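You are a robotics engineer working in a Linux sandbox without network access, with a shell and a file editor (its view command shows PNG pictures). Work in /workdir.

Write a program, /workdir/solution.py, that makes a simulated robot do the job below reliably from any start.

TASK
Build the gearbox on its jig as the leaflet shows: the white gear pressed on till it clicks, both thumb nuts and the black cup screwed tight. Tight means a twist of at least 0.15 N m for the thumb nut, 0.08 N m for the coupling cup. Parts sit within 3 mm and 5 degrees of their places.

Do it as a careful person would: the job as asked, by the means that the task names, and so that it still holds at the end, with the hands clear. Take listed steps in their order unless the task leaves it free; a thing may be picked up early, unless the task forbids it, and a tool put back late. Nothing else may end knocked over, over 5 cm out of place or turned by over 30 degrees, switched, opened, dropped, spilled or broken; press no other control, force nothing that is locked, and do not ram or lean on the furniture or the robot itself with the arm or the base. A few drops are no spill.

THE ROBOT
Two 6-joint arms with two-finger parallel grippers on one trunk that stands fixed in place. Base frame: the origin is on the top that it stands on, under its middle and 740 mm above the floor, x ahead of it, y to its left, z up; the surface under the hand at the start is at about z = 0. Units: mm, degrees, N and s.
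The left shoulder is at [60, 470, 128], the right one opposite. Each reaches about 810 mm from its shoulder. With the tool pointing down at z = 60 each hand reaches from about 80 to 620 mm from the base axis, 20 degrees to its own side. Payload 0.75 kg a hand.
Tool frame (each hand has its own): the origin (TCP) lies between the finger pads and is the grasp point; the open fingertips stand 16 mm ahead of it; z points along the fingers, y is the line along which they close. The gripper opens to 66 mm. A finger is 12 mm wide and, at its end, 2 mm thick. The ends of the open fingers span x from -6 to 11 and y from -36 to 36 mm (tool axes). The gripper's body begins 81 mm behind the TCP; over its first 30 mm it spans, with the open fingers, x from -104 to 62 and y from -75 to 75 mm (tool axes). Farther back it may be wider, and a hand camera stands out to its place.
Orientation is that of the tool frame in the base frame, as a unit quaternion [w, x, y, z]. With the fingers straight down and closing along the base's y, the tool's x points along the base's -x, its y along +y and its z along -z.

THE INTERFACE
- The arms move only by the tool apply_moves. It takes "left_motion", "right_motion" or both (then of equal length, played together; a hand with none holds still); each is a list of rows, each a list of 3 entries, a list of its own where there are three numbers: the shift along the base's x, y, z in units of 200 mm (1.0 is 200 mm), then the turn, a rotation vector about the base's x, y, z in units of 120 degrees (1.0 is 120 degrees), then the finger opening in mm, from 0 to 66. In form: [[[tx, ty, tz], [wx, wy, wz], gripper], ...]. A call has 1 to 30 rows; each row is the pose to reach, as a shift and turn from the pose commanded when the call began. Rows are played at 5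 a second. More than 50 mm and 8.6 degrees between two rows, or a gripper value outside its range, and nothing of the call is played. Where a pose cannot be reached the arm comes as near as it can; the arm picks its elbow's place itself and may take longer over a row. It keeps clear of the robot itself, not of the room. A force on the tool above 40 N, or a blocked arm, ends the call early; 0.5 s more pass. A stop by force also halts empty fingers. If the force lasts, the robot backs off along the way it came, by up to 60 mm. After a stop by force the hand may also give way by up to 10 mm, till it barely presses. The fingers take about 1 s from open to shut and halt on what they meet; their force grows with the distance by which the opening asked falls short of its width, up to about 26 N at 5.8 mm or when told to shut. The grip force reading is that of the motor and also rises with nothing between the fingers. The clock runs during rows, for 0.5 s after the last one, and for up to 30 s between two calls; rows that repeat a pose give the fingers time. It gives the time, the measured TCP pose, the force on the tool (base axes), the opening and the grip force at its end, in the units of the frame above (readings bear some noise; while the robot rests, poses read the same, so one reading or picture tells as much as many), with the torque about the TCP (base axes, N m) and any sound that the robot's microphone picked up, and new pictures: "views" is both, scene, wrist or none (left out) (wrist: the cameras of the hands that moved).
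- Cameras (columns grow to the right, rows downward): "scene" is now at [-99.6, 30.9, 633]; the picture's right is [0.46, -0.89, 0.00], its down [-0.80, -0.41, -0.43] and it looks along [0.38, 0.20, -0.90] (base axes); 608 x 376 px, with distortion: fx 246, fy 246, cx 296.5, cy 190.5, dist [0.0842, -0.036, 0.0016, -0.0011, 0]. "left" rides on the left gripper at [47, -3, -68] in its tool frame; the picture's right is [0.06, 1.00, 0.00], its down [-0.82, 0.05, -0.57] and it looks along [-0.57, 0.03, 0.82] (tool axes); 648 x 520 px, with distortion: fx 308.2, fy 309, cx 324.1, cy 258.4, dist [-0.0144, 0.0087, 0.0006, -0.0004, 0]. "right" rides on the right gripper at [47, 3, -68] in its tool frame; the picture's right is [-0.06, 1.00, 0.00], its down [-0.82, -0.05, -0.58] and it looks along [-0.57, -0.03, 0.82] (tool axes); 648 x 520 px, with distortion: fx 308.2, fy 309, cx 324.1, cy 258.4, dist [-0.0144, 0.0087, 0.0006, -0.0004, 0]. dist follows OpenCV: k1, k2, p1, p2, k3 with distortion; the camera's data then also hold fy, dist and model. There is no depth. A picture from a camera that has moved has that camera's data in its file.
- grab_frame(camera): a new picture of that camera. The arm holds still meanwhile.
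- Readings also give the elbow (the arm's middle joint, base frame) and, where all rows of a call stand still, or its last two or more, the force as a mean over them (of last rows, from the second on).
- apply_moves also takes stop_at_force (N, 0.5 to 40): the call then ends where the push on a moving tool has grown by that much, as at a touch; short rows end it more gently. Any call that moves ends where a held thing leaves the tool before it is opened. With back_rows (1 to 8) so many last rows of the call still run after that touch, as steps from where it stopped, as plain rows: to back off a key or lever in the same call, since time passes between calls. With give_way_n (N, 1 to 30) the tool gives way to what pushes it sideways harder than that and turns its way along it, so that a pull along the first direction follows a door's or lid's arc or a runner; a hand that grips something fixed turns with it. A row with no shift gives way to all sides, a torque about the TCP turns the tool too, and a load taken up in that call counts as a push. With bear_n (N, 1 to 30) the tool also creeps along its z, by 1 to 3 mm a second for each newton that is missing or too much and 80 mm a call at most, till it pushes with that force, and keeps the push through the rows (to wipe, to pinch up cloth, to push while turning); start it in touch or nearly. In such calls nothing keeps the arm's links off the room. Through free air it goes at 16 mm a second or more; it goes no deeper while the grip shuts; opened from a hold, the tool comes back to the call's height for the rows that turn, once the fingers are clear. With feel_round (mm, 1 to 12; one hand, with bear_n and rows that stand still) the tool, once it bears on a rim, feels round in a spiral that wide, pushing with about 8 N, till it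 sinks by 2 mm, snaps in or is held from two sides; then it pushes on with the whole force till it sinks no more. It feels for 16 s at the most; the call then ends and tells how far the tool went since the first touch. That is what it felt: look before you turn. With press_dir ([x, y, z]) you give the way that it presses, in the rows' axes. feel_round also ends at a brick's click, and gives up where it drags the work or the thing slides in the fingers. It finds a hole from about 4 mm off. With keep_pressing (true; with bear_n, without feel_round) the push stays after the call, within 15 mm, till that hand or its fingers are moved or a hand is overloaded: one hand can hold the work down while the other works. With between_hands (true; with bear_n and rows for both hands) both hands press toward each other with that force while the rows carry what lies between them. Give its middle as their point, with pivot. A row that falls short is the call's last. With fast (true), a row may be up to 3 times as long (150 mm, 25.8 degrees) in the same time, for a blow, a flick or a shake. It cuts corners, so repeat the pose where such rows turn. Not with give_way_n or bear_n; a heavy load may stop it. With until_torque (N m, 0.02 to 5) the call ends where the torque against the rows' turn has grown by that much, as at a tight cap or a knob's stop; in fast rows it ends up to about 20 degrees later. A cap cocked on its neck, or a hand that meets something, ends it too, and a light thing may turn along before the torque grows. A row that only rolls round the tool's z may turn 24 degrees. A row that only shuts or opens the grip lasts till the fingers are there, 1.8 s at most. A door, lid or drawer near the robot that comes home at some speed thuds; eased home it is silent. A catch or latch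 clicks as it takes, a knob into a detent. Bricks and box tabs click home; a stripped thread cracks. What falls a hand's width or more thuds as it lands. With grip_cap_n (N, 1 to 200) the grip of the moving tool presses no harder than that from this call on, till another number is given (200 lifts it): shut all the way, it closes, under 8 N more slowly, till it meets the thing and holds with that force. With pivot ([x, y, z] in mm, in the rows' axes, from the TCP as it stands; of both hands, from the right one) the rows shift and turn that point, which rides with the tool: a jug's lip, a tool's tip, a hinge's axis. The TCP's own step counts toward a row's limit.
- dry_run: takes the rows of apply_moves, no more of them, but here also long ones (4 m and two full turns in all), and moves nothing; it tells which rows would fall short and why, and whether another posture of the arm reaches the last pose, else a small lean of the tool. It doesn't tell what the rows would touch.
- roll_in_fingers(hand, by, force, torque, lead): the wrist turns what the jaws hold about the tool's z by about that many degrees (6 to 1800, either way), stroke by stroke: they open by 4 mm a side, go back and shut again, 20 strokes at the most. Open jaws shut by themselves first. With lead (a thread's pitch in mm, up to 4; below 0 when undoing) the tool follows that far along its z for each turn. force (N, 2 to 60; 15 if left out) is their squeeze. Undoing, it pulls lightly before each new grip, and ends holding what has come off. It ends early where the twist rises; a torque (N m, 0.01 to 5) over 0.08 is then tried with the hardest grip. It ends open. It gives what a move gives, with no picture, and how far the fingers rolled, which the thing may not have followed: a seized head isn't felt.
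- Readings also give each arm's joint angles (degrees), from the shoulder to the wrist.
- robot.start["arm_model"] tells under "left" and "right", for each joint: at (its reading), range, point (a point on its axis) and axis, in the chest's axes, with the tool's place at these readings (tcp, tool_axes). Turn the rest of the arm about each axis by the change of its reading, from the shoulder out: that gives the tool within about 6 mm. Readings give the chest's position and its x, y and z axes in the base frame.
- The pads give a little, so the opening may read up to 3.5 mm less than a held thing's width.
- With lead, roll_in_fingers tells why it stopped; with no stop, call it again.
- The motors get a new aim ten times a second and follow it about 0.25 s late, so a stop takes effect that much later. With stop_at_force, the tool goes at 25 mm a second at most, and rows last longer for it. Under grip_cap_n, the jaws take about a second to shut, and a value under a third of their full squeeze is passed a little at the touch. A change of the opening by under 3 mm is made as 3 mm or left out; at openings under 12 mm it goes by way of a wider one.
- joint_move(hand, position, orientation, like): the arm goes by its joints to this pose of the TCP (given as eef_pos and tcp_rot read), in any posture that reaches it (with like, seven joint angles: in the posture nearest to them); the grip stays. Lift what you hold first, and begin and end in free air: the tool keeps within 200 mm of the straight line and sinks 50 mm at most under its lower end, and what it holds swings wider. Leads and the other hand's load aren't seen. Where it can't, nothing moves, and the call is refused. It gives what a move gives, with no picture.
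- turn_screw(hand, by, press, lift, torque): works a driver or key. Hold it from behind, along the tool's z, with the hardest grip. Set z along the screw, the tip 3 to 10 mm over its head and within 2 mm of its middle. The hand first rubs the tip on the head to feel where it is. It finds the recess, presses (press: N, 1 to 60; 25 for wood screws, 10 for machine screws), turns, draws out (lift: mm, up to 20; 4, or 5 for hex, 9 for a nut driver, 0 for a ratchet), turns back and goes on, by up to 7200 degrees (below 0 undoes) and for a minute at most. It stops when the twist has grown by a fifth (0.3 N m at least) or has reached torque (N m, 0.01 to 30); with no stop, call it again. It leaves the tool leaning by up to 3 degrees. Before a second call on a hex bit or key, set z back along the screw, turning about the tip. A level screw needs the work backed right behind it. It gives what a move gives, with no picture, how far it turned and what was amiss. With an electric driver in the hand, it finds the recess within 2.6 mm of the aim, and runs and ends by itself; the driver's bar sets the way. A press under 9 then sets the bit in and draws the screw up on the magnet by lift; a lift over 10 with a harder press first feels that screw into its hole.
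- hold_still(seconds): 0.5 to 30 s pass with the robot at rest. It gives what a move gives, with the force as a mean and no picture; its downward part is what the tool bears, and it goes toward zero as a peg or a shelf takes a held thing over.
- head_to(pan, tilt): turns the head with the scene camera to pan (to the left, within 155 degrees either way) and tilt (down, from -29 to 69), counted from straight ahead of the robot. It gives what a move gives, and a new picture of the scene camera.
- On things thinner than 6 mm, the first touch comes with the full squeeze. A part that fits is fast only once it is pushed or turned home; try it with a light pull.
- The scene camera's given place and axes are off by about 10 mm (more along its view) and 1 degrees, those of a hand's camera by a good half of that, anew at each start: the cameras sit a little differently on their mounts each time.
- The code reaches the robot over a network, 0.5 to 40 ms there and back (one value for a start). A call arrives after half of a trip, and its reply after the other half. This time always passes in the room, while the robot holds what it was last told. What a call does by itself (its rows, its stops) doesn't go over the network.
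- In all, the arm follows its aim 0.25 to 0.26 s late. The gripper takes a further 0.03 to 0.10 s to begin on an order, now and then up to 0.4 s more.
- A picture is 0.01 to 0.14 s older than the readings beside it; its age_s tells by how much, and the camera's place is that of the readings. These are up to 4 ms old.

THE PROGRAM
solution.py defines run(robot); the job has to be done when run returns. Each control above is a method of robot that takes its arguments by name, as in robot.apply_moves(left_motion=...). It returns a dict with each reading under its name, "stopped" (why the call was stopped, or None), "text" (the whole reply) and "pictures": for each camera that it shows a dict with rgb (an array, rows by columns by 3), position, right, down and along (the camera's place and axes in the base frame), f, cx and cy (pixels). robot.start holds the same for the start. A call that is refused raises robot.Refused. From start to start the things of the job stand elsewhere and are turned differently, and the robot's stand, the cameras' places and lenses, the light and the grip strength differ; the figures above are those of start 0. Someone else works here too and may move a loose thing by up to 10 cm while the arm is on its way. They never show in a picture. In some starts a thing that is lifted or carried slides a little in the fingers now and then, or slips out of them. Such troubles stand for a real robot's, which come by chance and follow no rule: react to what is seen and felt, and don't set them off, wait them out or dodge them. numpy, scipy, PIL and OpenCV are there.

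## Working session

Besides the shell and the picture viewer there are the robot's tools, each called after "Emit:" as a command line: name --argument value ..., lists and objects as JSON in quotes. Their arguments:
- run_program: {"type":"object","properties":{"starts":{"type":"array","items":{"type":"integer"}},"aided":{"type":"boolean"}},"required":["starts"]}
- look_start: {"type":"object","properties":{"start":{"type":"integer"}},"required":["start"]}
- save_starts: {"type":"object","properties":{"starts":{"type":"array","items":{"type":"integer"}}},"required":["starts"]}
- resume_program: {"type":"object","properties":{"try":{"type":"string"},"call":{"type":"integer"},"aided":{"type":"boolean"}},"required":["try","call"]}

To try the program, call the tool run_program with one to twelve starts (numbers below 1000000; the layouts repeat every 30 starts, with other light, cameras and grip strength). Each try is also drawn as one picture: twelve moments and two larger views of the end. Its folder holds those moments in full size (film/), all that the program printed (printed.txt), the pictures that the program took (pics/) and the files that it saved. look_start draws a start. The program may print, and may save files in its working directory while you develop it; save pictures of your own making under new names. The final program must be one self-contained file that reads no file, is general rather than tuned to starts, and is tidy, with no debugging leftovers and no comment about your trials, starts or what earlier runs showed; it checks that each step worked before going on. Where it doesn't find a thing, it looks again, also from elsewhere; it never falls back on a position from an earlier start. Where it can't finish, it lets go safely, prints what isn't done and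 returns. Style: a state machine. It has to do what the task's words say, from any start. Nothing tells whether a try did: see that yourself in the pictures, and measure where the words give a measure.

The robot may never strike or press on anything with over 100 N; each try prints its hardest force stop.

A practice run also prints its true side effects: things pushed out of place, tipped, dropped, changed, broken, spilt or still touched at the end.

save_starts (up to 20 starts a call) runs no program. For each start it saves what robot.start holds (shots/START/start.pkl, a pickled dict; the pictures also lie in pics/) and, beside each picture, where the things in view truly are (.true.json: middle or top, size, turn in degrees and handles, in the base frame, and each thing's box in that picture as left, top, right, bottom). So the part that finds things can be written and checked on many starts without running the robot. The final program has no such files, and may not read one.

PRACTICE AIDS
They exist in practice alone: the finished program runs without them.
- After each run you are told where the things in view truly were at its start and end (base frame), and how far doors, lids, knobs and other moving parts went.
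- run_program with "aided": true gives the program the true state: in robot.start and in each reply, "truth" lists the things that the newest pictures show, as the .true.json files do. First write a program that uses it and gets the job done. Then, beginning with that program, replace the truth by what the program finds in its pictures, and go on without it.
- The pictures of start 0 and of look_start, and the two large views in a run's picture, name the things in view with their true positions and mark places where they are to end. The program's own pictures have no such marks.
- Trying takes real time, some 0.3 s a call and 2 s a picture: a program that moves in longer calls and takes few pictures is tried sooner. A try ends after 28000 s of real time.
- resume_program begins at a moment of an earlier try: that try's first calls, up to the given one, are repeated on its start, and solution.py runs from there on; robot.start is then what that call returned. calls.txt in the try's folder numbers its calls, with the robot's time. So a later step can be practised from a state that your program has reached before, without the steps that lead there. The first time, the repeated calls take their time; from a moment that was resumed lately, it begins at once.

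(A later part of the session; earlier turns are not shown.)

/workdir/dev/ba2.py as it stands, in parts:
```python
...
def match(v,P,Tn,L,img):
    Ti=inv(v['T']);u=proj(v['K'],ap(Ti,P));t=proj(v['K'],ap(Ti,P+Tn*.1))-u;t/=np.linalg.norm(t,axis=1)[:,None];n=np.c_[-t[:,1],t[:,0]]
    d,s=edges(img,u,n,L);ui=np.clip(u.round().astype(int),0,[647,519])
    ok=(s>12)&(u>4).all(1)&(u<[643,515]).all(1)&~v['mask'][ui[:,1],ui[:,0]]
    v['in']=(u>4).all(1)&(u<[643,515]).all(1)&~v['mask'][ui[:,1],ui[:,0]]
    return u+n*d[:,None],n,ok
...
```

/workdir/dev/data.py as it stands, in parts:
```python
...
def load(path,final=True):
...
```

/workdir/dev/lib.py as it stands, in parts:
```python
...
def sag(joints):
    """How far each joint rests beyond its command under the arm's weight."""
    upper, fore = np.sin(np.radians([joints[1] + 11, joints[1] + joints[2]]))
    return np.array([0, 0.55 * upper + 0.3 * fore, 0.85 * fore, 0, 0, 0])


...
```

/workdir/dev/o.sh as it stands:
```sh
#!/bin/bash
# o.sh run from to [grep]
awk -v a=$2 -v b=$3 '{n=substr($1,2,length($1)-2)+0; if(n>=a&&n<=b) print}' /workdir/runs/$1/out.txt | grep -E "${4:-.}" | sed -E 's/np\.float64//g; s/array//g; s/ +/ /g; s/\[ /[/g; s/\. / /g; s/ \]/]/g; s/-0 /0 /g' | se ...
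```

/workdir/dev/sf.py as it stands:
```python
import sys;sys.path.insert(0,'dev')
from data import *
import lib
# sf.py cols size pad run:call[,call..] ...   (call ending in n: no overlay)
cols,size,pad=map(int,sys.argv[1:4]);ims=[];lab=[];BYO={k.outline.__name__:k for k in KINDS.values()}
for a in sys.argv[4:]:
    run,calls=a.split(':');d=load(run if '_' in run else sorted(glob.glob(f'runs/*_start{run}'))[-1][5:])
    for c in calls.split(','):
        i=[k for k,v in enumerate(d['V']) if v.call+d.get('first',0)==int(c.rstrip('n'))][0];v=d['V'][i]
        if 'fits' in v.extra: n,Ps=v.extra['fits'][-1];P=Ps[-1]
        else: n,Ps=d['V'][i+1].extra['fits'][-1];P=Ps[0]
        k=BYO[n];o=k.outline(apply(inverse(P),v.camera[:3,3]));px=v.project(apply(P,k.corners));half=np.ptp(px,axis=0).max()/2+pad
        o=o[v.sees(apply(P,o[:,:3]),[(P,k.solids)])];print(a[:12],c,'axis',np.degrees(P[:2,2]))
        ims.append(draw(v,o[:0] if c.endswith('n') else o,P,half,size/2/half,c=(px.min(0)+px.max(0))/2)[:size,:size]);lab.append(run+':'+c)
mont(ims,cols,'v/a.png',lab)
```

```bash
cd /workdir && cat dev/dbg.py; grep -n "upper output" runs/028_start0/out.txt | head -30; dev/o.sh 028_start0 0 2000 | awk '/upper output/{f=1} f' | head -90
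```

```text
import pickle, time
LOG, VIEWS, TAG = [], [], ['']
np.set_printoptions(precision=2, suppress=True, linewidth=170)
def dump(robot, **extra):
    for v in VIEWS:
        if 'rgb' in v['pic']:
            v['pic'] = dict(v['pic']); v['pic']['png'] = cv2.imencode('.png', v['pic'].pop('rgb'))[1]
    pickle.dump(dict(log=LOG, views=VIEWS, start=robot.start, **extra), open('log.pkl', 'wb'))
NAMES={'bearing':'sealed bearing','input shaft':'input shaft','output shaft':'geared output shaft','bridge':'bearing bridge','spacer':'gear spacer','thumb nut':'thumb nut','white gear':'drive gear','cup':'coupling cup'}
OUT=[];FIRST=[0];STATES={};START=[None]
def say(*a):
    if not OUT: OUT.append(open('out.txt','w'))
    print(f'[{len(LOG)+FIRST[0]}]',*[round(float(x),2) if isinstance(x,float) else x for x in a],file=OUT[0],flush=True)
def record(arm):
    r=arm.reply;LOG.append(dict(side=arm.side,cmd=arm.command,q=arm.joints,tool=arm.tool,reply={k:v for k,v in r.items() if k not in("pictures","truth")}))
    odd=[l[:160] for l in r['text'].splitlines() if ': [' not in l and not l.startswith(('left_','right_','time','stops so')) and 'torque grew' not in l]
    if odd: say('  !!',odd)
def note(job,state):
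    TAG[0]=f'{state.__name__} {job.step.name}';say('##',TAG[0],LOG[-1]['reply']['time'] if LOG else 0)
    P=lambda p:p and (p.kind.name,p.pose.copy(),p.support)
    STATES[len(LOG)+FIRST[0]]=dict(state=state.__name__,arms={a.side:(a.base,a.offsets,a.mount,a.command.copy(),a.opening,a.heard) for a in(job.left,job.right)},arm=job.arm.side,jig=job.jig,steps=len(job.steps),
        loose=[P(p) for p in job.loose],fitted=[P(p) for p in job.fitted],part=P(job.part),index=[k for k,p in enumerate(job.loose) if p is job.part],stands=[s[0] for s in job.stands],held=job.held,fastened=job.fastened)
def keep(fit):
    if hasattr(fit,'outline'): VIEWS[-1].setdefault('fits',[]).append((fit.outline_for.__name__,[inverse(v.correction)@fit.pose for v in fit.views]))
def versus(job,part):
    tr=START[0].get('truth');c=apply(part.pose,UP*part.kind.height/2);head=(part.kind.name,c.round(),round(tilt_of(part.pose)),round(part.support,2))
    if not tr: return head
    s=[t for t in tr if t['name']=='input shaft'][0]['centre'];W=job.jig@pose((75-s[0],225-s[1],0))
    for v in VIEWS[::-1]:
        T=[t for t in v['truth'] or [] if t['name']==NAMES[part.kind.name]]
        t=min(T,key=lambda t:norm(apply(W,t['centre'])-c),default=None)
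        if t and (norm(apply(W,t['centre'])-c)<25 or part.kind not in(BEARING,NUT)): return (*head,'| err',(c-apply(W,t['centre'])).round(1),'tilt',t['tilt'],t['foot_top_z'],'' if v is VIEWS[-1] else 'old')
    return (*head,'| NO TRUTH')
RESUME=None
def debug(robot):
    START[0]=robot.start
    if RESUME:
        d=pickle.load(open(f'/workdir/runs/{RESUME[0]}/log.pkl','rb'));s=d['states'][RESUME[1]];FIRST[0]=RESUME[1];now=robot.start;robot.start=START[0]=d['start']
    job=Job(robot)
    if RESUME:
        K={st.kind.name:st.kind for st in STEPS};P=lambda p:p and Part(K[p[0]],*p[1:])
        for a in(job.left,job.right):
            a.read(now);a.base,a.offsets,a.mount,a.command,a.opening,a.heard=s['arms'][a.side]
        job.arm=getattr(job,s['arm']);job.jig=s['jig'];job.surveyed=True;job.steps=job.steps[-s['steps']:];job.loose=[P(p) for p in s['loose']];job.fitted=[P(p) for p in s['fitted']]
        job.part=job.loose[s['index'][0]] if s['index'] else P(s['part']);job.stands=[(f,STAND_SOLIDS) for f in s['stands']];job.held=s['held'];job.fastened=s['fastened'];job.survey=getattr(job,RESUME[2] if len(RESUME)>2 else s['state'])
    try: job.run()
    finally: say('END',time.process_time());dump(robot,cal=(job.jig,job.left.offsets,job.left.mount),right=(job.right.base,job.right.offsets,job.right.mount),states=STATES,first=FIRST[0])
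177:[398] ## pick upper output bearing 911.8
182:[412] ## fit upper output bearing 939.8
196:[427] ## recover upper output bearing 999.8
197:[428] ## set_down upper output bearing 1001.5
199:[434] ## pick upper output bearing 1014.5
204:[444] ## fit upper output bearing 1031.0
217:[460] ## check upper output bearing 1092.9
221:[464] ## pick upper output bearing 1098.5
226:[474] ## fit upper output bearing 1116.3
234:[487] ## check upper output bearing 1152.0
[398] ## pick upper output bearing 911.8
[398] plan left [-26.39 448.27 -110.71 -195 -2.59 -9.66 0] 41.5 [467 269 4.] 0 1.0 | err [0.6 -0.1 -0.1] tilt 0 [0.0 8.0] 
[401] close [[-0.01 -0.48 0.08 0.01 -0.01 0  -0] 1.0] [467 269 4.] 0 1.0 | err [0.6 -0.5 -0] tilt 0 [0.0 8.0] 
[409] grasp [0 0.63 -0.77 -0.04 0.15 -0.01]
[412] held 25.0 [0.09 -0.01 -0.17 -0.06 -2.06 -0.05 -0] 0.99 1.0 [466 270 23.] 2 1.0 | err [0.5 -0.2 -0] tilt 1 [19.0 27.0] 
[412] ## fit upper output bearing 939.8
[416] jig [0.08 0.06 0.27 -0.08 0.06 0.06] 0.85 0.3
[416] held 25.0 [-0.25 0 0.21 -0.33 -0.69 -0.28 0] 0.97 1.0 [335 202 80.] 1 1.0 | err [-0.2 -0.1 0.1] tilt 2 [76.0 85.0] 
[418] over 16 [0.07 -0.52 18.02 -0.03 0.07 135.31]
[419] dip [0.36 -0.42 17.63 -0.04 0.03 135.37] [0.5 -0.6 4.3]
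[420] scr [1.88 0.39 15.58 -0.7 0.15 135.62] [4.9 -4.5 5.2]
[421] scr [0.53 -0.39 11.58 -1.05 0.35 135.71] [1.8 -0.7 3.6]
[422] scr [-0.54 -1.07 4.97 -1.17 0.31 135.48] [0.7 -1.4 3.4]
[423] scr [-0.21 1.15 3.49 -0.83 0.16 135.83] [2.7 -3.1 6.6]
[424] scr [-0.3 1.1 3.6 -0.7 0.05 135.62] [-3.2 3.3 4.9]
[425] scr [0.27 0.66 3.7 -0.71 0.11 135.95] [-3.7 3.3 0.9]
[426] scr [0.88 0.2 3.6 -0.84 -0.08 136.11] [-0.6 2.1 3.6]
[427] scr [0.56 0.11 3.69 -0.79 -0.1 136.15] [-0.2 1.9 2.3]
[427] SETBACK the part doesn't go down
[427] ## recover upper output bearing 999.8
[428] ## set_down upper output bearing 1001.5
[428] down [-56.82 310.64 -110.66 -75 12.56 3.36 -0] [230 210 17.34] 0.7
[434] ## pick upper output bearing 1014.5
[434] plan left [-56.46 305.44 -109.5 -60 -8.66 -5 0] 41.5 [228 216 4.] 0 1.0 | NO TRUTH
[436] close [[-0.38 0.21 0.09 -0.01 -0.15 0  -0] 1.0] [228 216 4.] 0 1.0 | err [-0.6 -0.4 -0] tilt 0 [0.0 8.0] 
[441] grasp [-0.4 0.49 0 -0.22 -0.09 -0.06]
[444] held 25.0 [-0.4 0 0.04 0.07 -0.5 -0.05 0] 0.97 1.0 [229 216 23.] 0 1.0 | err [0 0 0.1] tilt 0 [19.0 27.0] 
[444] ## fit upper output bearing 1031.0
[447] jig [0.07 0.19 0.08 0.01 0.08 -0.04] 0.93 0.26
[447] held 25.0 [-0.07 0.03 0.11 0.11 0.04 -0.08 0] 0.97 1.0 [336 203 79.] 0 1.0 | err [0.1 0.3 0.1] tilt 1 [75.0 84.0] 
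[449] over 16 [-0.11 0.62 18 0.11 -0.02 120.7]
[450] dip [0.3 -0.08 17 0.07 0 120.69] [-2 0.6 2.6]
[451] scr [2.69 -2.85 15.84 -1.37 0.48 120.68] [3.9 -4.2 8.2]
[452] scr [-0.45 2.26 14.03 -1.02 0.27 121.18] [3.3 -1.9 4]
[453] scr [0.33 0.64 2.83 -0.79 0.13 121.45] [1 0.4 6.1]
[454] scr [0.28 0.41 2.94 -0.99 0.12 120.96] [-0.4 1 3.9]
[455] scr [-0.18 0.43 2.92 -0.82 0.15 120.96] [-3.6 3.8 1.6]
[456] scr [0.67 0.45 3.02 -0.9 0.03 121.11] [-3.9 3.5 4.1]
[457] scr [0.63 -0.7 3.44 -1.15 0.13 121.15] [-4.3 5.1 4.4]
[458] scr [-0.12 -0.1 3.12 -1.05 0.15 121.37] [2.4 -1.5 3]
[460] ## check upper output bearing 1092.9
[462] jig [0.3 -0.26 -0.17 0.04 0.15 -0.02] 0.72 0.41
[464] jig [0.43 0.05 -0.05 -0.02 -0.07 0.08] 0.94 0.42
[464] check [0.24 0.17 2.05] 4.0 0.93 0.93 [336 203 60.] 4 1.0 | err [0 0.1 -1.1] tilt 4 [55.0 66.0] 
[464] ## pick upper output bearing 1098.5
[464] plan left [-44.07 386.5 -53.96 -45 0 0 0] 41.5 [336 203 60.] 4 1.0 | err [0 0.1 -1.1] tilt 4 [55.0 66.0] 
[466] close [[0.21 0.14 0.41 -0.19 -0.17 0  -0] 0.95] [336 203 60.] 4 1.0 | err [0.2 0.3 -0.6] tilt 4 [55.0 66.0] 
[471] grasp [-0.04 -0.5 0.53 -0.05 -0.07 0.28]
[474] held 25.2 [0.5 0.03 0.03 0.46 -1.4 0.16 0] 0.97 1.0 [335 204 80.] 5 1.0 | err [0.1 0.2 -0.2] tilt 3 [75.0 85.0] 
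[474] ## fit upper output bearing 1116.3
[477] jig [0.24 0.13 0.18 0 0.05 -0.07] 0.98 0.25
[477] held 25.0 [0.05 -0.01 0.27 0.11 0.67 0.04 0] 0.99 1.0 [334 204 80.] 1 1.0 | err [-0.5 0.2 -0.5] tilt 2 [75.0 85.0] 
[481] over 16 [-0.21 -0.53 18.55 -0.02 -0.14 -15.73]
[482] dip [0.07 -0.5 17.57 0.11 -0.06 -15.73] [-2.2 3 2.7]
[483] scr [2.26 -0.65 13.31 -0.33 -0.78 -15.43] [-0.7 0.7 2.2]
[484] scr [-0.16 0.34 2.73 -0.38 -0.68 -15.31] [-0.6 0.1 2.8]
[485] scr [-0.43 0.8 1.63 -0.2 -0.69 -15.62] [-5.8 5.1 4.4]
[487] ## check upper output bearing 1152.0
[489] jig [0.11 0.03 0.09 0.02 0.11 -0.01] 0.91 0.31
[491] jig [0.02 0.21 -0.29 0 -0.1 0.11] 0.94 0.42
[491] check [-0.07 0.41 -0.37] 0.92 0.94 0.91 [335 203 58.] 1 1.0 | err [-0.1 0.2 -0.5] tilt 0 [54.0 62.0] 
[491] ## pick upper input bearing 1157.6
[491] ## search upper input bearing 1157.6
[523] have [384 71 4.] 0 1.0 | err [0.2 0 -0.3] tilt 0 [0.0 8.0] 
[523] have [248 145 4.] 0 0.91 | err [0.1 -1 -0.1] tilt 0 [0.0 8.0] 
[523] have [217 79 4.] 0 1.0 | err [0.1 -1.1 -0.7] tilt 0 [0.0 9.0] 
[523] have [239 -57 14.] 0 0.96 | err [0.4 -1.4 -0.3] tilt 0 [0.0 28.0] 
[523] ## pick upper input bearing 1225.2
[523] plan left [-50.97 517.14 -110.15 -60 0 0 0] 41.5 [384 71 4.] 0 1.0 | err [0.2 0 -0.3] tilt 0 [0.0 8.0] 
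[525] close [[-0.26 0.69 0.62 -0.28 -0.26 0  -0] 1.0] [384 72 4.] 0 1.0 | err [0 0.7 0.4] tilt 0 [0.0 8.0] 
[534] grasp [-0.71 0.7 -1.15 0.22 0.06 -0.07]
[537] held 25.0 [-0.41 -0.08 0.22 -0.16 -0.88 -0.01 0] 0.96 1.0 [384 72 21.] 1 1.0 | err [-0.1 -0.3 0.6] tilt 0 [16.0 24.0] 
[537] ## fit upper input bearing 1266.4
[540] jig [-0.03 0 0.18 -0.02 0.07 -0.01] 0.88 0.42
[540] held 25.0 [-0.07 0.04 0.06 0.06 0.15 0 0] 0.96 1.0 [335 241 101.] 0 1.0 | err [-0.4 -0.4 -0.6] tilt 1 [97.0 106.0] 
[545] over 35 [-0.84 0.38 37.24 0.04 0.33 0.31]
[546] dip [-0.03 -0.2 35.63 0.12 0.24 0.31] [-2 2.4 2.9]
[547] scr [2.01 -0.68 31.65 -0.53 -0.49 0.58] [1.9 -2.5 3.3]
[548] scr [0.77 -1.33 26.44 -0.42 -0.34 0.08] [-2 0.4 3.5]
[553] over 19 [0.56 -0.22 21.45 -0.03 -0.06 0.82]
[554] dip [0.47 0.28 18.15 0.34 0.23 0.89] [-2 2.7 1.4]
[555] scr [1.11 -0.27 10.64 0.14 -0.17 0.96] [-0.5 0.4 4.2]
[560] over 4 [-1.76 1.75 5.35 0.1 0.11 0.6]
[561] dip [-1.56 1.36 4.55 0.13 0.44 0.59] [-3.8 2.9 -0.3]
[562] scr [1.71 -0.16 3.87 -0.29 -0.05 0.74] [-5.5 4.9 4.1]
[563] scr [0.3 0.13 3.05 -0.27 -0.03 1.25] [0.5 0.9 4]
[564] scr [0.31 -0.11 2.97 -0.4 -0.05 1.24] [3.7 -2.6 10.3]
[565] scr [-0.09 0.2 3.06 -0.41 -0.06 0.9] [-2.5 1.2 1.8]
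[566] scr [1.43 0.49 3.65 -0.46 -0.12 1.1] [1.3 -0.2 2.8]
[566] SETBACK the part doesn't go down
```

```bash
cd /workdir && dev/o.sh 028_start2 0 2000 | awk '/pick output shaft/{f=1} f' | grep -v have | head -48; echo; dev/o.sh 028_start7 0 2000 | awk '/pick output shaft/{f=1} f' | grep -v have | head -60
```

```text
[118] ## pick output shaft 284.1
[118] plan left [-51.85 560.87 -81.68 -21.73 1.11 2.79 -0] 25 [396 33 26.] 33 0.76 | err [-0.2 0.1 0.3] tilt 33 [-18.0 70.0] 
[120] close [[-0.9  -0.01 -0.23 -0.24 -0.59 -2.08 -3.62] 0.63] [395 33 26.] 32 1.0 | err [-1.3 0 0.1] tilt 33 [-18.0 70.0] 
[126] grasp [0.29 -0.05 -0.68 -0.16 0.02 0.19]
[129] held 8.8 [0.52 -0.01 -0.22 0.31 0.71 -0.78 1.5] 0.64 0.78 [393 35 41.] 34 1.0 | err [-1.7 -0.2 -0.1] tilt 33 [-4.0 85.0] 
[129] ## fit output shaft 302.8
[133] jig [-0.8 0.1 -0.17 0.03 0.08 -0.1] 0.77 0.29
[133] held 8.8 [-0.13 0.1 0.2 -0.28 -0.11 0.46 4.13] 0.64 0.76 [337 103 57.] 0 1.0 | err [0.5 0.7 -0.5] tilt 1 [29.0 87.0] 
[135] over 11 [0.24 0.35 13.09 -0.11 0.06 -57.53]
[136] dip [0.65 -0.14 11.38 0.06 0 -57.88] [-5.2 5.5 2.6]
[137] scr [2.55 -4.29 11.55 -0.64 -0.96 -57.56] [-0.1 1.4 4.8]
[138] scr [0.84 -0.43 10.86 -0.8 -1.1 -57.68] [0.8 -1.2 5.2]
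[139] scr [0.34 -0.13 10.37 -0.57 -1.27 -58] [3.6 -3.3 6.2]
[140] scr [0.86 0.82 9.67 -0.63 -1.3 -57.49] [0.9 0.4 5.7]
[141] scr [0.4 0.83 4.86 -0.49 -1.36 -57.82] [1.6 -0.1 3.9]
[143] ## check output shaft 350.4
[145] jig [-0.4 0.07 -0.18 -0.03 0.15 0.01] 0.89 0.62
[147] jig [-0.09 0.06 -0.22 -0.13 0.01 0.07] 0.91 0.71
[147] check [0.4 1.26 4.28] 0.11 0.27 0.98 [336 103 45.] 0 0.76 | err [-3.7 7.1 -1.8] tilt 24 [7.0 88.0] 
[147] ## search output shaft 356.6
[156] ## pick output shaft 378.8
[156] SETBACK no hand gets at the part
[156] ## recover output shaft 378.8
[158] ## search output shaft 408.1
[167] ## pick output shaft 432.8
[167] SETBACK no hand gets at the part
[167] ## recover output shaft 432.8
[169] ## search output shaft 458.7
[179] ## pick output shaft 484.8
[179] SETBACK no hand gets at the part
[179] ## recover output shaft 484.8
[181] ## search output shaft 515.2
[190] ## pick output shaft 539.5
[190] SETBACK no hand gets at the part
[190] ## recover output shaft 539.5
[192] ## check output shaft 572.0
[194] jig [-0.18 0.1 0.1 -0.02 0.15 0.03] 0.84 0.8
[196] jig [-0.14 0.2 -0.35 -0.15 0.02 0.06] 0.89 0.77
[196] check [-0.58 -2.17 2.13] 0.73 0.28 0.98 [335 99 43.] 1 0.57 | err [-4.5 3.3 -4] tilt 24 [7.0 88.0] 
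[196] ## search output shaft 579.7
[205] ## pick output shaft 602.1
[205] SETBACK no hand gets at the part
[205] ## recover output shaft 602.1
[207] ## search output shaft 626.2
[216] ## pick output shaft 650.8
[216] SETBACK no hand gets at the part
[216] ## recover output shaft 650.8
[218] ## check output shaft 681.7

[106] ## pick output shaft 255.4
[106] plan left [-63.67 129.18 -77.95 -60 8.66 5 -0] 25 [115 358 28.] 0 0.86 | err [-1.4 -0.3 -0.9] tilt 0 [0.0 57.0] 
[108] close [[1.27 0.18 0.88 -0.34 -0.01 0  0.2] 0.78] [116 358 29.] 0 1.0 | err [-0.1 0 -0] tilt 0 [0.0 57.0] 
[115] grasp [-0.03 0.49 0.04 0.13 0.04 -0.24]
[118] held 8.9 [-3.64 -0.04 0.52 0.45 -6.83 0.57 -3.12] 0.42 0.66 [118 357 45.] 7 1.0 | err [0.4 -0.8 0.3] tilt 19 [6.0 84.0] 
[118] ## fit output shaft 277.4
[123] jig [0.43 0.09 0.27 -0.13 0.17 0.04] 0.88 0.39
[123] held 8.9 [-3.86 -0.45 0.84 -0.6 -6.91 -0.41 -3.58] 0.44 0.66 [332 199 57.] 7 1.0 | err [-0.4 -0.8 -1.1] tilt 20 [19.0 97.0] 
[128] over 11 [0.04 0.22 13.04 -0.1 0.03 -29.77]
[129] dip [-0.17 0.38 11.95 -0.05 0.18 -29.79] [-4.8 6 -0.4]
[130] scr [2.47 -2.83 11.37 -0.7 -0.66 -29.57] [4.8 -4.9 6]
[131] scr [-3.92 -2.8 7.47 -0.85 -0.53 -29.93] [-0.4 -1.9 3.2]
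[132] scr [-3.41 -2.33 6.96 -0.89 -0.56 -30.22] [2 -4.2 6.1]
[133] scr [-3.34 -2.33 6.97 -0.84 -0.63 -30.07] [0.2 -4.4 3.6]
[134] scr [-3.27 -2.3 6.96 -0.84 -0.61 -30.16] [1.2 -3.3 5.1]
[134] SETBACK the part doesn't go down
[134] ## recover output shaft 323.4
[135] ## fit output shaft 325.1
[139] jig [0.28 0.08 0.26 -0.11 0.19 0.08] 0.88 0.38
[139] held 8.9 [-4.54 -0.39 0.45 -0.68 -7.92 -0.54 -3.09] 0.44 0.66 [332 199 56.] 7 1.0 | err [0.2 -1 -1] tilt 22 [17.0 97.0] 
[140] over 11 [0.49 -0.26 13.26 -0.19 -0.14 -29.7]
[141] dip [0.27 0.02 13.06 -0.12 -0.11 -29.58] [0.9 0.2 3.4]
[142] scr [0.53 -2.5 7.8 -0.46 -0.86 -29.59] [-0.3 -2.2 3.8]
[143] scr [0.76 -2.61 6.79 -0.56 -0.93 -29.59] [-0.4 -0.2 3.2]
[144] scr [0.76 -2.61 6.79 -0.56 -0.93 -29.59] [0.1 0.3 3.8]
[145] scr [0.8 -2.57 6.79 -0.52 -0.99 -29.57] [-0.2 -0.5 2.8]
[146] scr [0.94 -2.55 6.79 -0.49 -1.02 -29.59] [0.2 -1 4.1]
[146] SETBACK the part doesn't go down
[146] ## recover output shaft 355.9
[147] ## fit output shaft 357.7
[152] jig [0.06 0.28 0.29 -0.11 0.18 0.02] 0.89 0.38
[152] held 8.9 [-4.87 -0.38 0.54 -0.31 -7.99 -0.49 4.94] 0.42 0.66 [332 198 57.] 8 1.0 | err [0.1 -1.1 -1.3] tilt 23 [17.0 98.0] 
[155] over 11 [0.22 0.38 13.64 -0.06 0.01 -29.44]
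[156] dip [0.18 0.05 12.35 0 0.06 -29.42] [-3 4.3 -0.3]
[157] scr [0.84 -2.21 6.68 -0.41 -0.55 -29.53] [-2.2 1.3 3.4]
[158] scr [1.06 -2.34 6.67 -0.44 -0.59 -29.67] [-3.5 3 1.5]
[159] scr [1.26 -2.31 6.68 -0.38 -0.66 -29.7] [-3.3 4.3 2.9]
[160] scr [1.37 -2.31 6.69 -0.38 -0.7 -29.66] [-0.9 1.6 1.8]
[161] scr [1.36 -2.22 6.69 -0.39 -0.69 -29.61] [-0.5 0.8 4.8]
[161] SETBACK the part doesn't go down
[161] ## recover output shaft 394.7
[162] ## fit output shaft 396.4
[167] jig [0.05 0.33 0.35 -0.13 0.21 0.11] 0.88 0.39
[167] held 8.9 [-4.81 0.13 0.7 -0.37 -8.72 -0.29 -2.86] 0.4 0.66 [331 197 57.] 9 1.0 | err [-0.1 -1.3 -0.9] tilt 24 [17.0 99.0] 
[170] over 11 [0.1 0.61 13.37 -0.07 -0.02 -29.57]
[171] dip [-0.22 0.9 11.5 0.11 0.16 -29.49] [-3.9 4 0.1]
[172] scr [1.21 -2.46 6.72 -0.39 -0.6 -29.47] [0.4 -1.4 6]
[173] scr [1.3 -2.46 6.7 -0.41 -0.6 -29.7] [0.1 0.1 2.3]
[174] scr [1.46 -2.35 6.71 -0.37 -0.65 -29.76] [-0.5 0 3]
[175] scr [1.53 -2.39 6.71 -0.42 -0.64 -29.69] [2.3 -2.7 3.8]
[176] scr [1.6 -2.33 6.71 -0.34 -0.69 -29.69] [2.6 -4.1 5]
[176] SETBACK the part doesn't go down
[176] ## recover output shaft 433.4
[177] ## fit output shaft 435.1
[181] jig [0.19 0.25 0.46 -0.11 0.16 0.06] 0.88 0.39
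[181] held 8.9 [-5.14 -0.14 0.6 -0.67 -7.3 -0.54 -3.03] 0.45 0.66 [331 198 55.] 7 1.0 | err [-0.1 -1.9 -0.8] tilt 23 [16.0 97.0] 
[182] over 11 [-0.26 0.38 13.78 -0.03 0.2 -29.63]
[183] dip [0.41 0.01 13.07 -0.08 0.09 -29.5] [0.5 -1.5 2.4]
[184] scr [2.24 -1.97 6.69 -0.59 -0.7 -29.23] [0.4 -0.4 2.6]
[185] scr [2.19 -2 6.59 -0.53 -0.72 -29.55] [-2.8 1.8 -0.6]
```

```bash
cd /workdir && for s in 0 9 23; do echo == $s; dev/o.sh 028_start$s 0 2000 | awk '/pick output shaft/{f=1} /pick first thumb/{f=0} f' | grep -E "##|plan|over|dip|scr|check|SETB|grasp" | cut -c1-110; done
```

```text
== 0
[111] ## pick output shaft 270.5
[111] plan left [-52.38 221.79 -77.35 -60 0 0 0] 25 [194 297 28.] 0 0.75 | err [-1.2 0.2 -1] tilt 0 [0.0 57.0]
[118] grasp [-0.5 0.69 -0.19 -0.05 -0.02 -0.16]
[121] ## fit output shaft 287.9
[130] over 11 [-0.3 0.71 13.15 0.08 0.09 2.21]
[131] dip [1.07 -0.95 12.84 -0.22 -0.21 2.25] [0.7 1.2 2.3]
[132] scr [2.97 -2.1 11.76 -0.76 -0.99 2.43] [3.8 -3.7 6.5]
[133] scr [0.24 -0.01 6.14 -1.03 -1.15 2.38] [1.2 -0.6 2.6]
[134] scr [-0.59 0.65 0.94 -0.86 -1.1 2.1] [0.4 -0.6 5.1]
[136] ## check output shaft 327.3
[140] check [-0.38 0.74 0.57] 0.36 0.67 0.98 [335 204 41.] 0 0.75 | err [-0.5 -0.4 -0.5] tilt 0 [13.0 70.0] 
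[140] ## pick input shaft 332.9
[140] plan left [-4.27 354.92 -65.5 0 0 0 0] 25 [411 444 43.] 0 0.95 | err [-0.8 -0.2 -0.1] tilt 0 [5.0 81.0] 
[147] grasp [-0.53 -0.04 -0.3 -0.08 0.01 -0.1]
[150] ## fit input shaft 351.9
[154] over 12.5 [-0.65 0.2 15.64 -0.2 -0.03 -66.23]
[155] dip [-1.12 0.09 13.24 -0.02 0.28 -66.19] [-4.1 3.3 2.2]
[156] scr [1.75 -1.55 12.05 0.05 -0.54 -66.06] [-0.4 0 5.9]
[157] scr [-0.26 -0.25 10.04 0.03 -0.52 -66.07] [0.2 -0.4 4.8]
[158] scr [0.95 0.38 1.05 0.09 -0.74 -65.84] [-1.5 2.7 5.8]
[160] ## check input shaft 385.0
[164] check [0.27 0.59 0.27] 0.5 0.82 0.91 [336 241 51.] 0 0.95 | err [0.5 -0.1 0.2] tilt 0 [13.0 89.0] 
[164] ## pick bridge 391.4
[164] plan left [-78.69 566.89 -110.26 -97.53 0 0 0] 54 [172 -83 4.] 0 0.96 | err [0.3 0.2 -2.4] tilt 0 [0.0 1
[175] grasp [-0.22 0.25 -0.77 0.12 0.07 -0.14]
[178] ## fit bridge 420.5
[179] SETBACK stopped in row 5 left hand: the held thing left the tool; the commanded pose is now the measured
[179] ## recover bridge 422.6
[181] ## search bridge 425.7
[189] ## pick bridge 445.2
[189] plan left [-78.65 566.65 -109.62 -96.56 0 0 0] 54 [172 -83 4.] 0 0.95 | err [0.7 -0.5 -1.7] tilt 0 [0.0 
[199] grasp [0.6 -0.85 0.35 -0.1 0.02 -0.26]
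[202] ## fit bridge 485.0
[208] over 43 [-0.21 0.24 44.94 -0.07 0.13 0.27]
[209] dip [-0.41 0.35 42.55 0.23 0.37 0.28] [-2.2 2.3 2.4]
[210] scr [1.92 -0.28 34.64 -0.19 -0.25 0.33] [-1.9 1.4 0.2]
[215] over 22.3 [0.23 0.12 23.75 0.07 -0.15 -0.06]
[216] dip [-0.93 0.57 22.55 0.26 0.31 -0] [-1.6 1.5 1]
[217] scr [0.42 0.48 19.06 -0.09 -0.14 -0.01] [1.3 -0.3 3.3]
[218] scr [-0.19 0.48 14.55 -0.12 0.02 -0.01] [-0.4 0 3.9]
[219] scr [0.29 0.38 10.55 -0.16 0.01 0.02] [0.6 -1.2 3.8]
[221] ## check bridge 535.0
[225] check [-0.37 0.33 0.23] 0.49 0.67 0.82 [335 220 50.] 0 0.95 | err [-0.3 0.2 -1.9] tilt 0 [46.0 58.0] 
== 9
[106] ## pick output shaft 260.0
[106] plan left [-32.03 451.76 -77.18 -45 0 0 0] 25 [441 233 28.] 0 0.75 | err [1 0.8 -0.8] tilt 0 [0.0 57.0] 
[114] grasp [0.17 0.38 0.83 -0.02 -0.12 0.07]
[117] ## fit output shaft 279.6
[122] over 11 [-0.36 0.24 12.92 0.27 0.16 -12.26]
[123] dip [-0.47 0.59 10.17 0.34 0.44 -12.27] [-5.6 5.8 -0.4]
[124] scr [1.61 -2.61 3.1 -0.5 -0.21 -11.91] [-0.4 0 2.3]
[126] ## check output shaft 300.0
[130] check [0.19 0.5 0.6] 0.26 0.64 0.98 [325 149 42.] 0 0.75 | err [0.1 -0.6 -0.5] tilt 0 [13.0 70.0] 
[130] ## pick input shaft 305.6
[130] plan left [-13.36 355.32 -65.44 -15 0 0 0] 25 [403 389 43.] 0 0.93 | err [-0.7 0.3 -0] tilt 0 [5.0 81.0]
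[141] grasp [-1.12 0.19 -0.46 -0.17 0.04 -0.06]
[144] ## fit input shaft 333.2
[152] over 12.5 [0.69 -1.18 15.33 -0.19 -0.27 -67.86]
[153] dip [0.15 -1 14.26 -0.21 -0.08 -67.93] [-3.4 3.9 0.3]
[154] scr [1.72 -2.92 11.69 -0.46 -1.03 -67.58] [0.5 -0.9 2.8]
[155] scr [0.73 2.1 11.08 -0.28 -0.8 -67.37] [-0.7 0.3 2.9]
[156] scr [0.59 -1.12 0.9 -0.4 -1.22 -67.28] [-0.4 -0.2 2.8]
[158] ## check input shaft 373.3
[162] check [0.07 0.37 0.47] 0.32 0.81 0.91 [325 187 51.] 0 0.93 | err [0.2 0 0.4] tilt 0 [13.0 89.0] 
[162] ## pick bridge 379.7
[163] plan right [69.95 313.91 -110.15 90.77 0 0 0] 54 [168 -178 4.] 0 0.88 | err [-0.4 -0.3 -2.2] tilt 0 [0.0
[168] grasp [-0.35 0.43 0.23 -0.07 0.01 0.06]
[171] ## set_down bridge 400.3
[177] ## pick bridge 412.0
[179] plan left [-77.53 503.45 -110.31 -104.87 4.83 -1.28 0] 54 [170 -18 4.] 0 0.88 | err [2.8 162.1 -20.1] ti
[189] grasp [-0.04 0.4 0.76 -0.13 0.01 0.13]
[192] ## fit bridge 444.5
[198] over 43 [-0.4 0.25 45.24 0.03 0.23 0.17]
[199] dip [0.47 -1.01 44.21 -0.28 0.01 0.08] [1.7 -1.3 3.1]
[200] scr [2.09 -1.17 35 -1.16 -0.75 0.37] [1.3 -1.9 3.2]
[205] over 22.3 [-0.51 -0.08 24.39 0.12 -0.03 -0.15]
[206] dip [-0.72 -0.61 23.91 0.01 0 -0.05] [-3.4 4.4 1.1]
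[207] scr [-0.04 0.4 16.65 -0.5 -0.37 0.1] [-0.9 1.7 3.9]
[208] scr [0.03 0.27 9.98 -0.56 -0.46 0.12] [-1.5 0.6 4]
[210] ## check bridge 489.6
[214] check [-0.06 0.31 0.22] 0.65 0.68 0.79 [325 166 50.] 1 0.88 | err [0 0.2 -1.9] tilt 0 [46.0 58.0] 
== 23
[112] ## pick output shaft 270.5
[112] plan left [24.23 285.58 -77.3 30 0 0 0] 25 [318 586 28.] 0 0.83 | err [0.2 1.3 -0.9] tilt 0 [0.0 57.0] 
[119] grasp [-0.35 -0.14 -0.32 -0.16 0.06 -0.06]
[122] ## fit output shaft 288.6
[129] over 11 [-0.32 -0.43 12.86 -0.18 0.04 -88.55]
[130] dip [0.17 -0.22 11.66 -0.16 0.07 -88.62] [-2.8 2 1.6]
[131] scr [1.63 -1.7 7.03 -0.2 -0.69 -88.35] [-1 0.2 2.2]
[132] scr [1.9 -2.28 3.98 -0.07 -1.01 -88.57] [2.3 -1.7 4]
[134] ## check output shaft 317.6
[138] check [0 0.78 0.73] 0.33 0.64 0.98 [327 256 42.] 0 0.83 | err [-0.1 -0.3 -0.4] tilt 0 [13.0 70.0] 
[138] ## pick input shaft 323.2
[138] plan left [4.46 345.09 -65.53 0 0 0 0] 25 [401 497 43.] 0 0.94 | err [0 0.1 -0.1] tilt 0 [5.0 81.0] 
[148] grasp [-0.72 0.17 -0.13 -0.1 0.04 -0.06]
[151] ## fit input shaft 348.2
[159] over 12.5 [0.94 -1.23 14.87 -0.12 -0.63 -82.71]
[160] dip [-1.16 0.99 10.88 -0.25 0.55 -82.89] [-7.5 6.2 -2.1]
[161] scr [0.79 -2.56 6.26 -0.35 -0.07 -83.03] [-2.1 -0.1 4]
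[162] scr [0.62 -2.46 3.29 -0.39 -0.05 -83.11] [-0.8 0.1 6]
[164] ## check input shaft 380.4
[168] check [0.02 0.62 0.28] 0.4 0.84 0.91 [327 293 51.] 0 0.94 | err [0.3 0.1 0.2] tilt 0 [13.0 89.0] 
[168] ## pick bridge 386.8
[168] plan left [-72.58 383.98 -109.88 -126.14 0 0 0] 54 [177 106 4.] 0 0.9 | err [-1.2 -1.6 -2] tilt 0 [0.0 1
[175] grasp [0.88 0.2 -0.18 0.02 0.09 0.03]
[178] ## fit bridge 407.5
[185] over 43 [0.23 0.36 45.36 -0.01 -0.01 -0.14]
[186] dip [0.08 0.05 43.23 0.2 0.2 -0.2] [-3.5 2.5 0.1]
[187] scr [2.14 -1.84 37.13 -0.13 -0.44 0.07] [1.4 0.5 3.1]
[191] over 22.3 [-0.07 -0.15 24.39 -0.07 -0.02 0.24]
[192] dip [-0.47 0.11 22.76 0.15 0.27 -0.02] [-1 0.4 2.7]
[193] scr [1.76 0.27 20.03 -0.24 -0.29 0.02] [3.6 -1.9 5.4]
[194] scr [0.74 0.86 11.68 0.01 -0.25 -0.23] [-1.2 2.2 1.7]
[196] ## check bridge 454.9
[200] check [-0.27 0.23 0.18] 0.49 0.74 0.8 [327 273 50.] 0 0.9 | err [-0.2 0.1 -1.9] tilt 0 [46.0 58.0] 
```

```bash
cd /workdir && cat > dev/t2.py <<'E'
import sys;sys.path.insert(0,'dev')
from data import *
import re
for s in (0,2,9,23):
    d=pickle.load(open(f'runs/028_start{s}/log.pkl','rb'));L=d['log']
    calls=[int(re.match(r'\[(\d+)\]',l).group(1)) for l in open(f'runs/028_start{s}/out.txt') if ' dip ' in l]
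    for c in calls[:9]:
        a,b,e=L[c-2],L[c-1],L[c]
        print(s,c,'dip dq',(b['q']-a['q']).round(2),'dz',round(b['tool'][2,3]-a['tool'][2,3],1),'| scr dq',(e['q']-b['q']).round(2),round(e['tool'][2,3]-b['tool'][2,3],1))
E
python dev/t2.py
```

```text
0 76 dip dq [ 0.01  0.28 -0.05  0.11 -0.24 -0.02] dz -1.7 | scr dq [-0.13  0.02  0.26  0.08 -1.42 -0.42] -1.3
0 103 dip dq [-0.22  0.28  0.04  0.22 -0.24 -0.32] dz -1.9 | scr dq [-0.2   0.13  0.08 -0.01 -1.21 -0.38] -1.2
0 131 dip dq [-0.04  0.07 -0.04 -0.   -0.46 -0.07] dz -0.3 | scr dq [-0.04 -0.22  0.56  0.19 -1.27 -0.29] -1.1
0 155 dip dq [-0.16  0.39 -0.01  0.15 -0.08 -0.26] dz -2.4 | scr dq [-0.02  0.08  0.14  0.18 -0.98 -0.23] -1.2
0 209 dip dq [-0.04  0.38 -0.02  0.06  0.01 -0.08] dz -2.4 | scr dq [ 0.1   0.44  1.02  0.11 -2.21  0.03] -7.9
0 216 dip dq [ 0.03  0.2  -0.02 -0.18  0.28  0.05] dz -1.2 | scr dq [ 0.1   0.09  0.6   0.05 -1.26  0.09] -3.5
0 242 dip dq [-0.07  0.55  0.05  0.06 -0.01 -0.15] dz -3.5 | scr dq [ 0.05  0.24  0.66  0.03 -1.48 -0.27] -4.6
0 327 dip dq [-0.01  0.1   0.05  0.1  -0.36 -0.02] dz -1.0 | scr dq [-0.03  0.02  1.07 -0.02 -1.63 -0.3 ] -5.4
0 419 dip dq [ 0.03  0.06 -0.01  0.03 -0.04 -0.04] dz -0.4 | scr dq [ 0.19 -0.12  0.53  0.11 -0.91 -0.14] -2.0
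2 79 dip dq [-0.02  0.03  0.52  0.19 -0.45 -0.23] dz -2.7 | scr dq [-0.1  -0.06  1.03  0.08 -1.14 -0.3 ] -4.4
2 110 dip dq [-0.01 -0.02  0.04  0.1  -0.22 -0.13] dz -0.1 | scr dq [-0.04 -0.04  0.48  0.04 -1.49 -0.21] -2.0
2 136 dip dq [-0.01  0.29 -0.05 -0.1  -0.21  0.48] dz -1.7 | scr dq [-0.1   0.2   0.14 -0.52 -1.47  0.08] 0.1
9 74 dip dq [ 0.09  0.09  0.21 -0.24 -0.23  0.19] dz -1.7 | scr dq [ 0.07 -0.01  0.38  0.15 -1.21 -0.3 ] -1.8
9 98 dip dq [-0.05  0.26  0.04  0.11 -0.4  -0.16] dz -2.0 | scr dq [-0.08 -0.03  0.37  0.24 -1.04 -0.67] -1.6
9 123 dip dq [ 0.11  0.34  0.06 -0.16 -0.15  0.18] dz -2.8 | scr dq [ 0.03  0.41  0.83 -0.16 -2.29 -0.27] -7.0
9 153 dip dq [-0.01  0.13  0.04 -0.06  0.01  0.1 ] dz -1.1 | scr dq [-0.   -0.09  0.67 -0.04 -1.51 -0.32] -2.5
9 199 dip dq [-0.01  0.07  0.08 -0.01 -0.53  0.06] dz -1.0 | scr dq [ 0.15 -0.01  1.82  0.07 -2.97 -0.33] -9.2
9 206 dip dq [-0.02  0.04  0.03 -0.1  -0.14 -0.09] dz -0.5 | scr dq [ 0.18  0.05  1.39  0.01 -2.07 -0.09] -7.2
9 232 dip dq [-0.03  0.35 -0.03 -0.09 -0.14 -0.13] dz -2.1 | scr dq [ 0.08  0.06  0.27  0.   -1.29 -0.07] -1.6
9 339 dip dq [ 0.02  0.51 -0.41 -0.05  0.39  0.06] dz -2.0 | scr dq [ 0.22  0.02  0.25  0.07 -1.06 -0.22] -1.9
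9 429 dip dq [-0.04  0.1   0.03  0.09 -0.2  -0.09] dz -0.9 | scr dq [-0.01 -0.05  0.39  0.13 -1.4  -0.51] -1.7
23 77 dip dq [-0.03  0.31 -0.01  0.13  0.04 -0.2 ] dz -1.9 | scr dq [-0.06  0.08  0.23  0.18 -1.24 -0.26] -1.5
23 104 dip dq [ 0.05  0.57  0.05  0.04 -0.26  0.01] dz -3.4 | scr dq [ 0.16 -0.07  0.12  0.02 -1.04 -0.06] -0.1
23 130 dip dq [ 0.06  0.17  0.03  0.03 -0.18  0.12] dz -1.2 | scr dq [ 0.04  0.29  0.62 -0.12 -1.59 -0.17] -4.6
23 160 dip dq [0.1  0.7  0.01 0.03 0.37 0.28] dz -4.0 | scr dq [-0.2   0.64  0.22 -0.19 -1.41  0.04] -4.6
23 186 dip dq [-0.09  0.38 -0.01  0.05 -0.07 -0.05] dz -2.1 | scr dq [-0.12  0.5   0.66  0.14 -1.87 -0.46] -6.1
23 192 dip dq [-0.    0.3  -0.02 -0.    0.08  0.26] dz -1.6 | scr dq [ 0.23  0.09  0.47  0.03 -1.24  0.17] -2.7
23 219 dip dq [ 0.05  0.63 -0.1  -0.01  0.28  0.13] dz -2.9 | scr dq [ 0.26  0.13 -0.12  0.01 -0.85  0.18] -0.2
23 307 dip dq [-0.03  0.1   0.03  0.2  -0.22 -0.16] dz -0.8 | scr dq [-0.03  0.04  0.94  0.16 -1.8  -0.56] -4.8
23 397 dip dq [ 0.01  0.58  0.   -0.13  0.23  0.09] dz -3.5 | scr dq [ 0.21  0.73  0.46  0.05 -1.92 -0.03] -6.7
```

```bash
cd /workdir && cat > dev/t2.py <<'E'
import sys;sys.path.insert(0,'dev')
from data import *
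d=pickle.load(open(f'runs/028_start0/log.pkl','rb'));L=d['log']
for c in list(range(122,136))+list(range(413,421)):
    a,b=L[c-2],L[c-1]
    print(c,'t',round(b['reply']['time']-a['reply']['time'],1),'dcmd',(b['cmd']-a['cmd']).round(2),'dq',(b['q']-a['q']).round(2),'q-cmd-sag',(b['q']-b['cmd']-sag(b['q'])).round(2))
E
python dev/t2.py; sed -n 128,133p runs/028_start0/calls.txt | cut -c1-300; cat dev/an_settle.py | head -30
```

```text
122 t 3.1 dcmd [  8.16  29.02 -35.1    0.35   7.68   7.99] dq [  8.27  28.08 -35.49   0.32   7.68   7.74] q-cmd-sag [ 0.11 -0.25 -0.26 -0.13  0.13 -0.08]
123 t 2.1 dcmd [-0.15 -0.26 -0.09 -0.2  -0.28 -0.17] dq [-0.28  0.52  0.18 -0.22 -0.2   0.03] q-cmd-sag [-0.01  0.52  0.01 -0.15  0.21  0.13]
124 t 2.2 dcmd [0. 0. 0. 0. 0. 0.] dq [ 0.13 -0.3  -0.18  0.2  -0.32 -0.15] q-cmd-sag [ 0.12  0.23 -0.17  0.05 -0.11 -0.02]
125 t 0.7 dcmd [ 0.06  0.11 -0.09  0.03 -0.05 -0.01] dq [ 0.   -0.03  0.04  0.   -0.02  0.  ] q-cmd-sag [ 0.06  0.08 -0.04  0.03 -0.07 -0.01]
126 t 2.2 dcmd [ 0.4  -0.77  1.91 -0.86 -2.71  0.84] dq [ 0.53 -0.83  2.08 -0.96 -2.62  0.92] q-cmd-sag [ 0.2   0.04  0.13 -0.07  0.01  0.07]
127 t 2.1 dcmd [0. 0. 0. 0. 0. 0.] dq [-0.25 -0.01 -0.29  0.    0.03 -0.18] q-cmd-sag [-0.05  0.03 -0.16 -0.07  0.04 -0.11]
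128 t 2.1 dcmd [0. 0. 0. 0. 0. 0.] dq [-0.08 -0.02  0.11  0.09 -0.02  0.3 ] q-cmd-sag [-0.13  0.01 -0.05  0.02  0.02  0.19]
129 t 2.2 dcmd [0. 0. 0. 0. 0. 0.] dq [ 0.07 -0.04  0.23 -0.04  0.03 -0.36] q-cmd-sag [-0.07 -0.03  0.18 -0.03  0.05 -0.17]
130 t 2.1 dcmd [0. 0. 0. 0. 0. 0.] dq [ 0.12  0.02 -0.09  0.02 -0.02  0.1 ] q-cmd-sag [ 0.05 -0.01  0.09 -0.01  0.03 -0.07]
131 t 1.7 dcmd [ 0.02  1.01  0.04 -0.    0.02 -0.04] dq [-0.04  0.07 -0.04 -0.   -0.46 -0.07] q-cmd-sag [-0.01 -0.95  0.01 -0.01 -0.45 -0.1 ]
132 t 6.0 dcmd [-0.05 -1.16  0.57  0.18 -1.72 -0.39] dq [-0.04 -0.22  0.56  0.19 -1.27 -0.29] q-cmd-sag [ 0. -0. -0.  0.  0.  0.]
133 t 5.9 dcmd [-0.01 -0.29  1.65 -0.09 -1.65  0.09] dq [-0.01 -0.3   1.64 -0.09 -1.65  0.09] q-cmd-sag [0. 0. 0. 0. 0. 0.]
134 t 3.5 dcmd [-0.07  0.41  0.55  0.09 -0.79  0.17] dq [-0.07  0.41  0.54  0.09 -0.79  0.17] q-cmd-sag [0. 0. 0. 0. 0. 0.]
135 t 1.8 dcmd [0. 0. 0. 0. 0. 0.] dq [-0.02  0.01 -0.02  0.11  0.01  0.01] q-cmd-sag [-0.02  0.01 -0.02  0.11  0.01  0.01]
413 t 5.2 dcmd [ -18.57   -1.9    -9.65   -0.04   33.69 -152.87] dq [ -18.67   -3.46   -9.99   -0.02   33.61 -152.28] q-cmd-sag [-0.08 -0.8  -0.28  0.29  0.08  0.25]
414 t 0.9 dcmd [ 0.    0.63  1.52  0.03 -2.03 -0.09] dq [-0.04  0.69  1.28 -0.03 -2.07 -0.  ] q-cmd-sag [-0.11 -0.74 -0.51  0.24  0.04  0.34]
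415 t 2.1 dcmd [ 0.15 -0.3  -0.07  0.16 -0.26  0.18] dq [ 0.17  0.71  0.13 -0.04  0.02 -0.02] q-cmd-sag [-0.09  0.27 -0.3   0.03  0.32  0.15]
416 t 0.7 dcmd [-0.07  0.22 -0.24  0.02  0.25  0.12] dq [ 0.   -0.03  0.02  0.   -0.03  0.  ] q-cmd-sag [-0.02  0.02 -0.04  0.01  0.03  0.03]
417 t 2.2 dcmd [ 0.25  0.52  0.02 -0.29 -0.05  0.14] dq [ 0.34  0.49  0.05 -0.55 -0.23  0.07] q-cmd-sag [ 0.07 -0.01 -0.01 -0.25 -0.15 -0.04]
418 t 2.1 dcmd [0. 0. 0. 0. 0. 0.] dq [-0.21  0.06  0.03  0.42  0.01  0.1 ] q-cmd-sag [-0.14  0.05  0.02  0.17 -0.14  0.05]
419 t 1.7 dcmd [-0.07  1.06  0.01  0.08 -0.07  0.03] dq [ 0.03  0.06 -0.01  0.03 -0.04 -0.04] q-cmd-sag [-0.04 -0.96  0.    0.11 -0.11 -0.01]
420 t 6.0 dcmd [ 0.15 -1.08  0.54  0.22 -1.03 -0.16] dq [ 0.19 -0.12  0.53  0.11 -0.91 -0.14] q-cmd-sag [ 0.  0. -0.  0.  0.  0.]
128 302.4 s apply_moves
129 304.6 s apply_moves
130 306.7 s apply_moves
131 308.4 s apply_moves
132 314.4 s apply_moves
133 320.3 s apply_moves
import sys;sys.path.insert(0,'dev')
from data import *
O=[o for f in sorted(glob.glob(f'runs/{sys.argv[1]}_*')) for o in pickle.load(open(f+'/log.pkl','rb'))['out']]
for S in sorted({s for s,t in O}):
    A=np.array([t for s,t in O if s==S])
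    lat=norm(A[:,:,2,:2] if A.ndim==4 else 0,axis=2)
    print('S',S,'lat rms',np.sqrt((lat**2).mean(0)),'z',np.sqrt((A[:,:,2,2]**2).mean(0)))
    print('   joint rms',np.sqrt((A[:,3:,1,:3]**2).mean((0,1))),'wrist change',np.diff(A[:,2:,1,3:],axis=1).std((0,1)))
```

```bash
cd /workdir && dev/o.sh 028_start23 0 2000 | awk '/pick upper output/{f=1} f' | grep -E "##|have|SETB|check|!!" | cut -c1-130 | head -70; python dev/sf.py 3 420 12 2:120,133 0:140 >/dev/null
```

```text
[381] ## pick upper output bearing 841.0
[390] ## fit upper output bearing 858.9
[408] ## check upper output bearing 905.8
[412] check [0.05 0.03 2.29] 4.41 1.0 0.96 [327 255 60.] 4 1.0 | err [-0.1 0.1 0.2] tilt 4 [55.0 66.0] 
[412] ## pick upper output bearing 911.4
[423] ## fit upper output bearing 933.6
[444] SETBACK the part doesn't go down
[444] ## recover upper output bearing 1004.0
[445] ## fit upper output bearing 1005.7
[459] SETBACK the part doesn't go down
[459] ## recover upper output bearing 1059.5
[460] ## fit upper output bearing 1061.2
[483] SETBACK the part doesn't go down
[483] ## recover upper output bearing 1136.3
[484] ## fit upper output bearing 1138.1
[508] SETBACK the part doesn't go down
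[508] ## recover upper output bearing 1217.0
[509] ## fit upper output bearing 1218.7
[529] SETBACK the part doesn't go down
[529] ## recover upper output bearing 1288.1
[530] ## set_down upper output bearing 1289.8
[531] !! ['stopped in row 9 left hand: the held thing left the tool; the commanded pose is now the measured one']
[531] SETBACK stopped in row 9 left hand: the held thing left the tool; the commanded pose is now the measured one
[531] ## recover upper output bearing 1293.7
[533] ## search upper output bearing 1296.3
[541] have [441 248 4.] 0 0.93 | err [0.3 0.3 -0.3] tilt 0 [0.0 8.0] old
[541] have [253 210 4.] 0 0.82 | err [0.6 -0.6 -0.1] tilt 0 [0.0 8.0] 
[541] have [236 197 4.] 0 0.72 | err [-1.9 -3.6 -6.1] tilt 30 [-2.0 22.0] 
[541] have [209 275 4.] 0 1.0 | err [0.2 0.3 -0.6] tilt 0 [0.0 9.0] 
[541] have [371 134 14.] 0 0.96 | err [0.7 -0.7 -0.1] tilt 0 [0.0 28.0] 
[541] ## pick upper output bearing 1316.3
[549] ## fit upper output bearing 1336.6
[561] ## check upper output bearing 1375.5
[565] check [-0.49 0.55 -0.16] 0.76 0.96 0.9 [327 256 58.] 1 0.82 | err [-0.5 0.4 -0.3] tilt 0 [54.0 62.0] 
[565] ## pick upper input bearing 1381.1
[567] ## search upper input bearing 1386.2
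[576] have [441 248 4.] 0 0.93 | err [0.3 0.3 -0.3] tilt 0 [0.0 8.0] old
[576] have [209 275 4.] 0 1.0 | err [0.2 0.4 -0.6] tilt 0 [0.0 9.0] 
[576] have [372 134 14.] 0 0.96 | err [1.5 -0.7 -0.2] tilt 0 [0.0 28.0] 
[608] have [442 248 4.] 0 0.85 | err [0.5 0.2 -0.1] tilt 0 [0.0 8.0] 
[608] have [209 275 4.] 0 1.0 | err [-0.2 0 -0.7] tilt 0 [0.0 9.0] 
[608] have [371 135 14.] 0 0.88 | err [0.6 0 -0.1] tilt 0 [0.0 28.0] 
[608] ## pick upper input bearing 1478.7
[608] ## search upper input bearing 1478.7
[641] have [441 248 4.] 0 0.82 | err [-0.1 0.4 -0.1] tilt 0 [0.0 8.0] 
[641] have [209 274 4.] 0 0.98 | err [0 -0.4 -0.7] tilt 0 [0.0 9.0] 
[641] have [372 134 14.] 0 0.9 | err [0.8 -0.5 -0.1] tilt 0 [0.0 28.0] 
[641] ## pick upper input bearing 1562.1
[641] ## search upper input bearing 1562.1
[672] have [441 248 4.] 0 0.83 | err [-0.5 0.2 -0.2] tilt 0 [0.0 8.0] 
[672] have [209 275 4.] 0 1.0 | err [0.3 0.2 -0.7] tilt 0 [0.0 9.0] 
[672] have [371 135 14.] 0 0.81 | err [0.1 0.1 0.1] tilt 0 [0.0 28.0] 
[672] ## pick upper input bearing 1638.8
[672] ## search upper input bearing 1638.8
```

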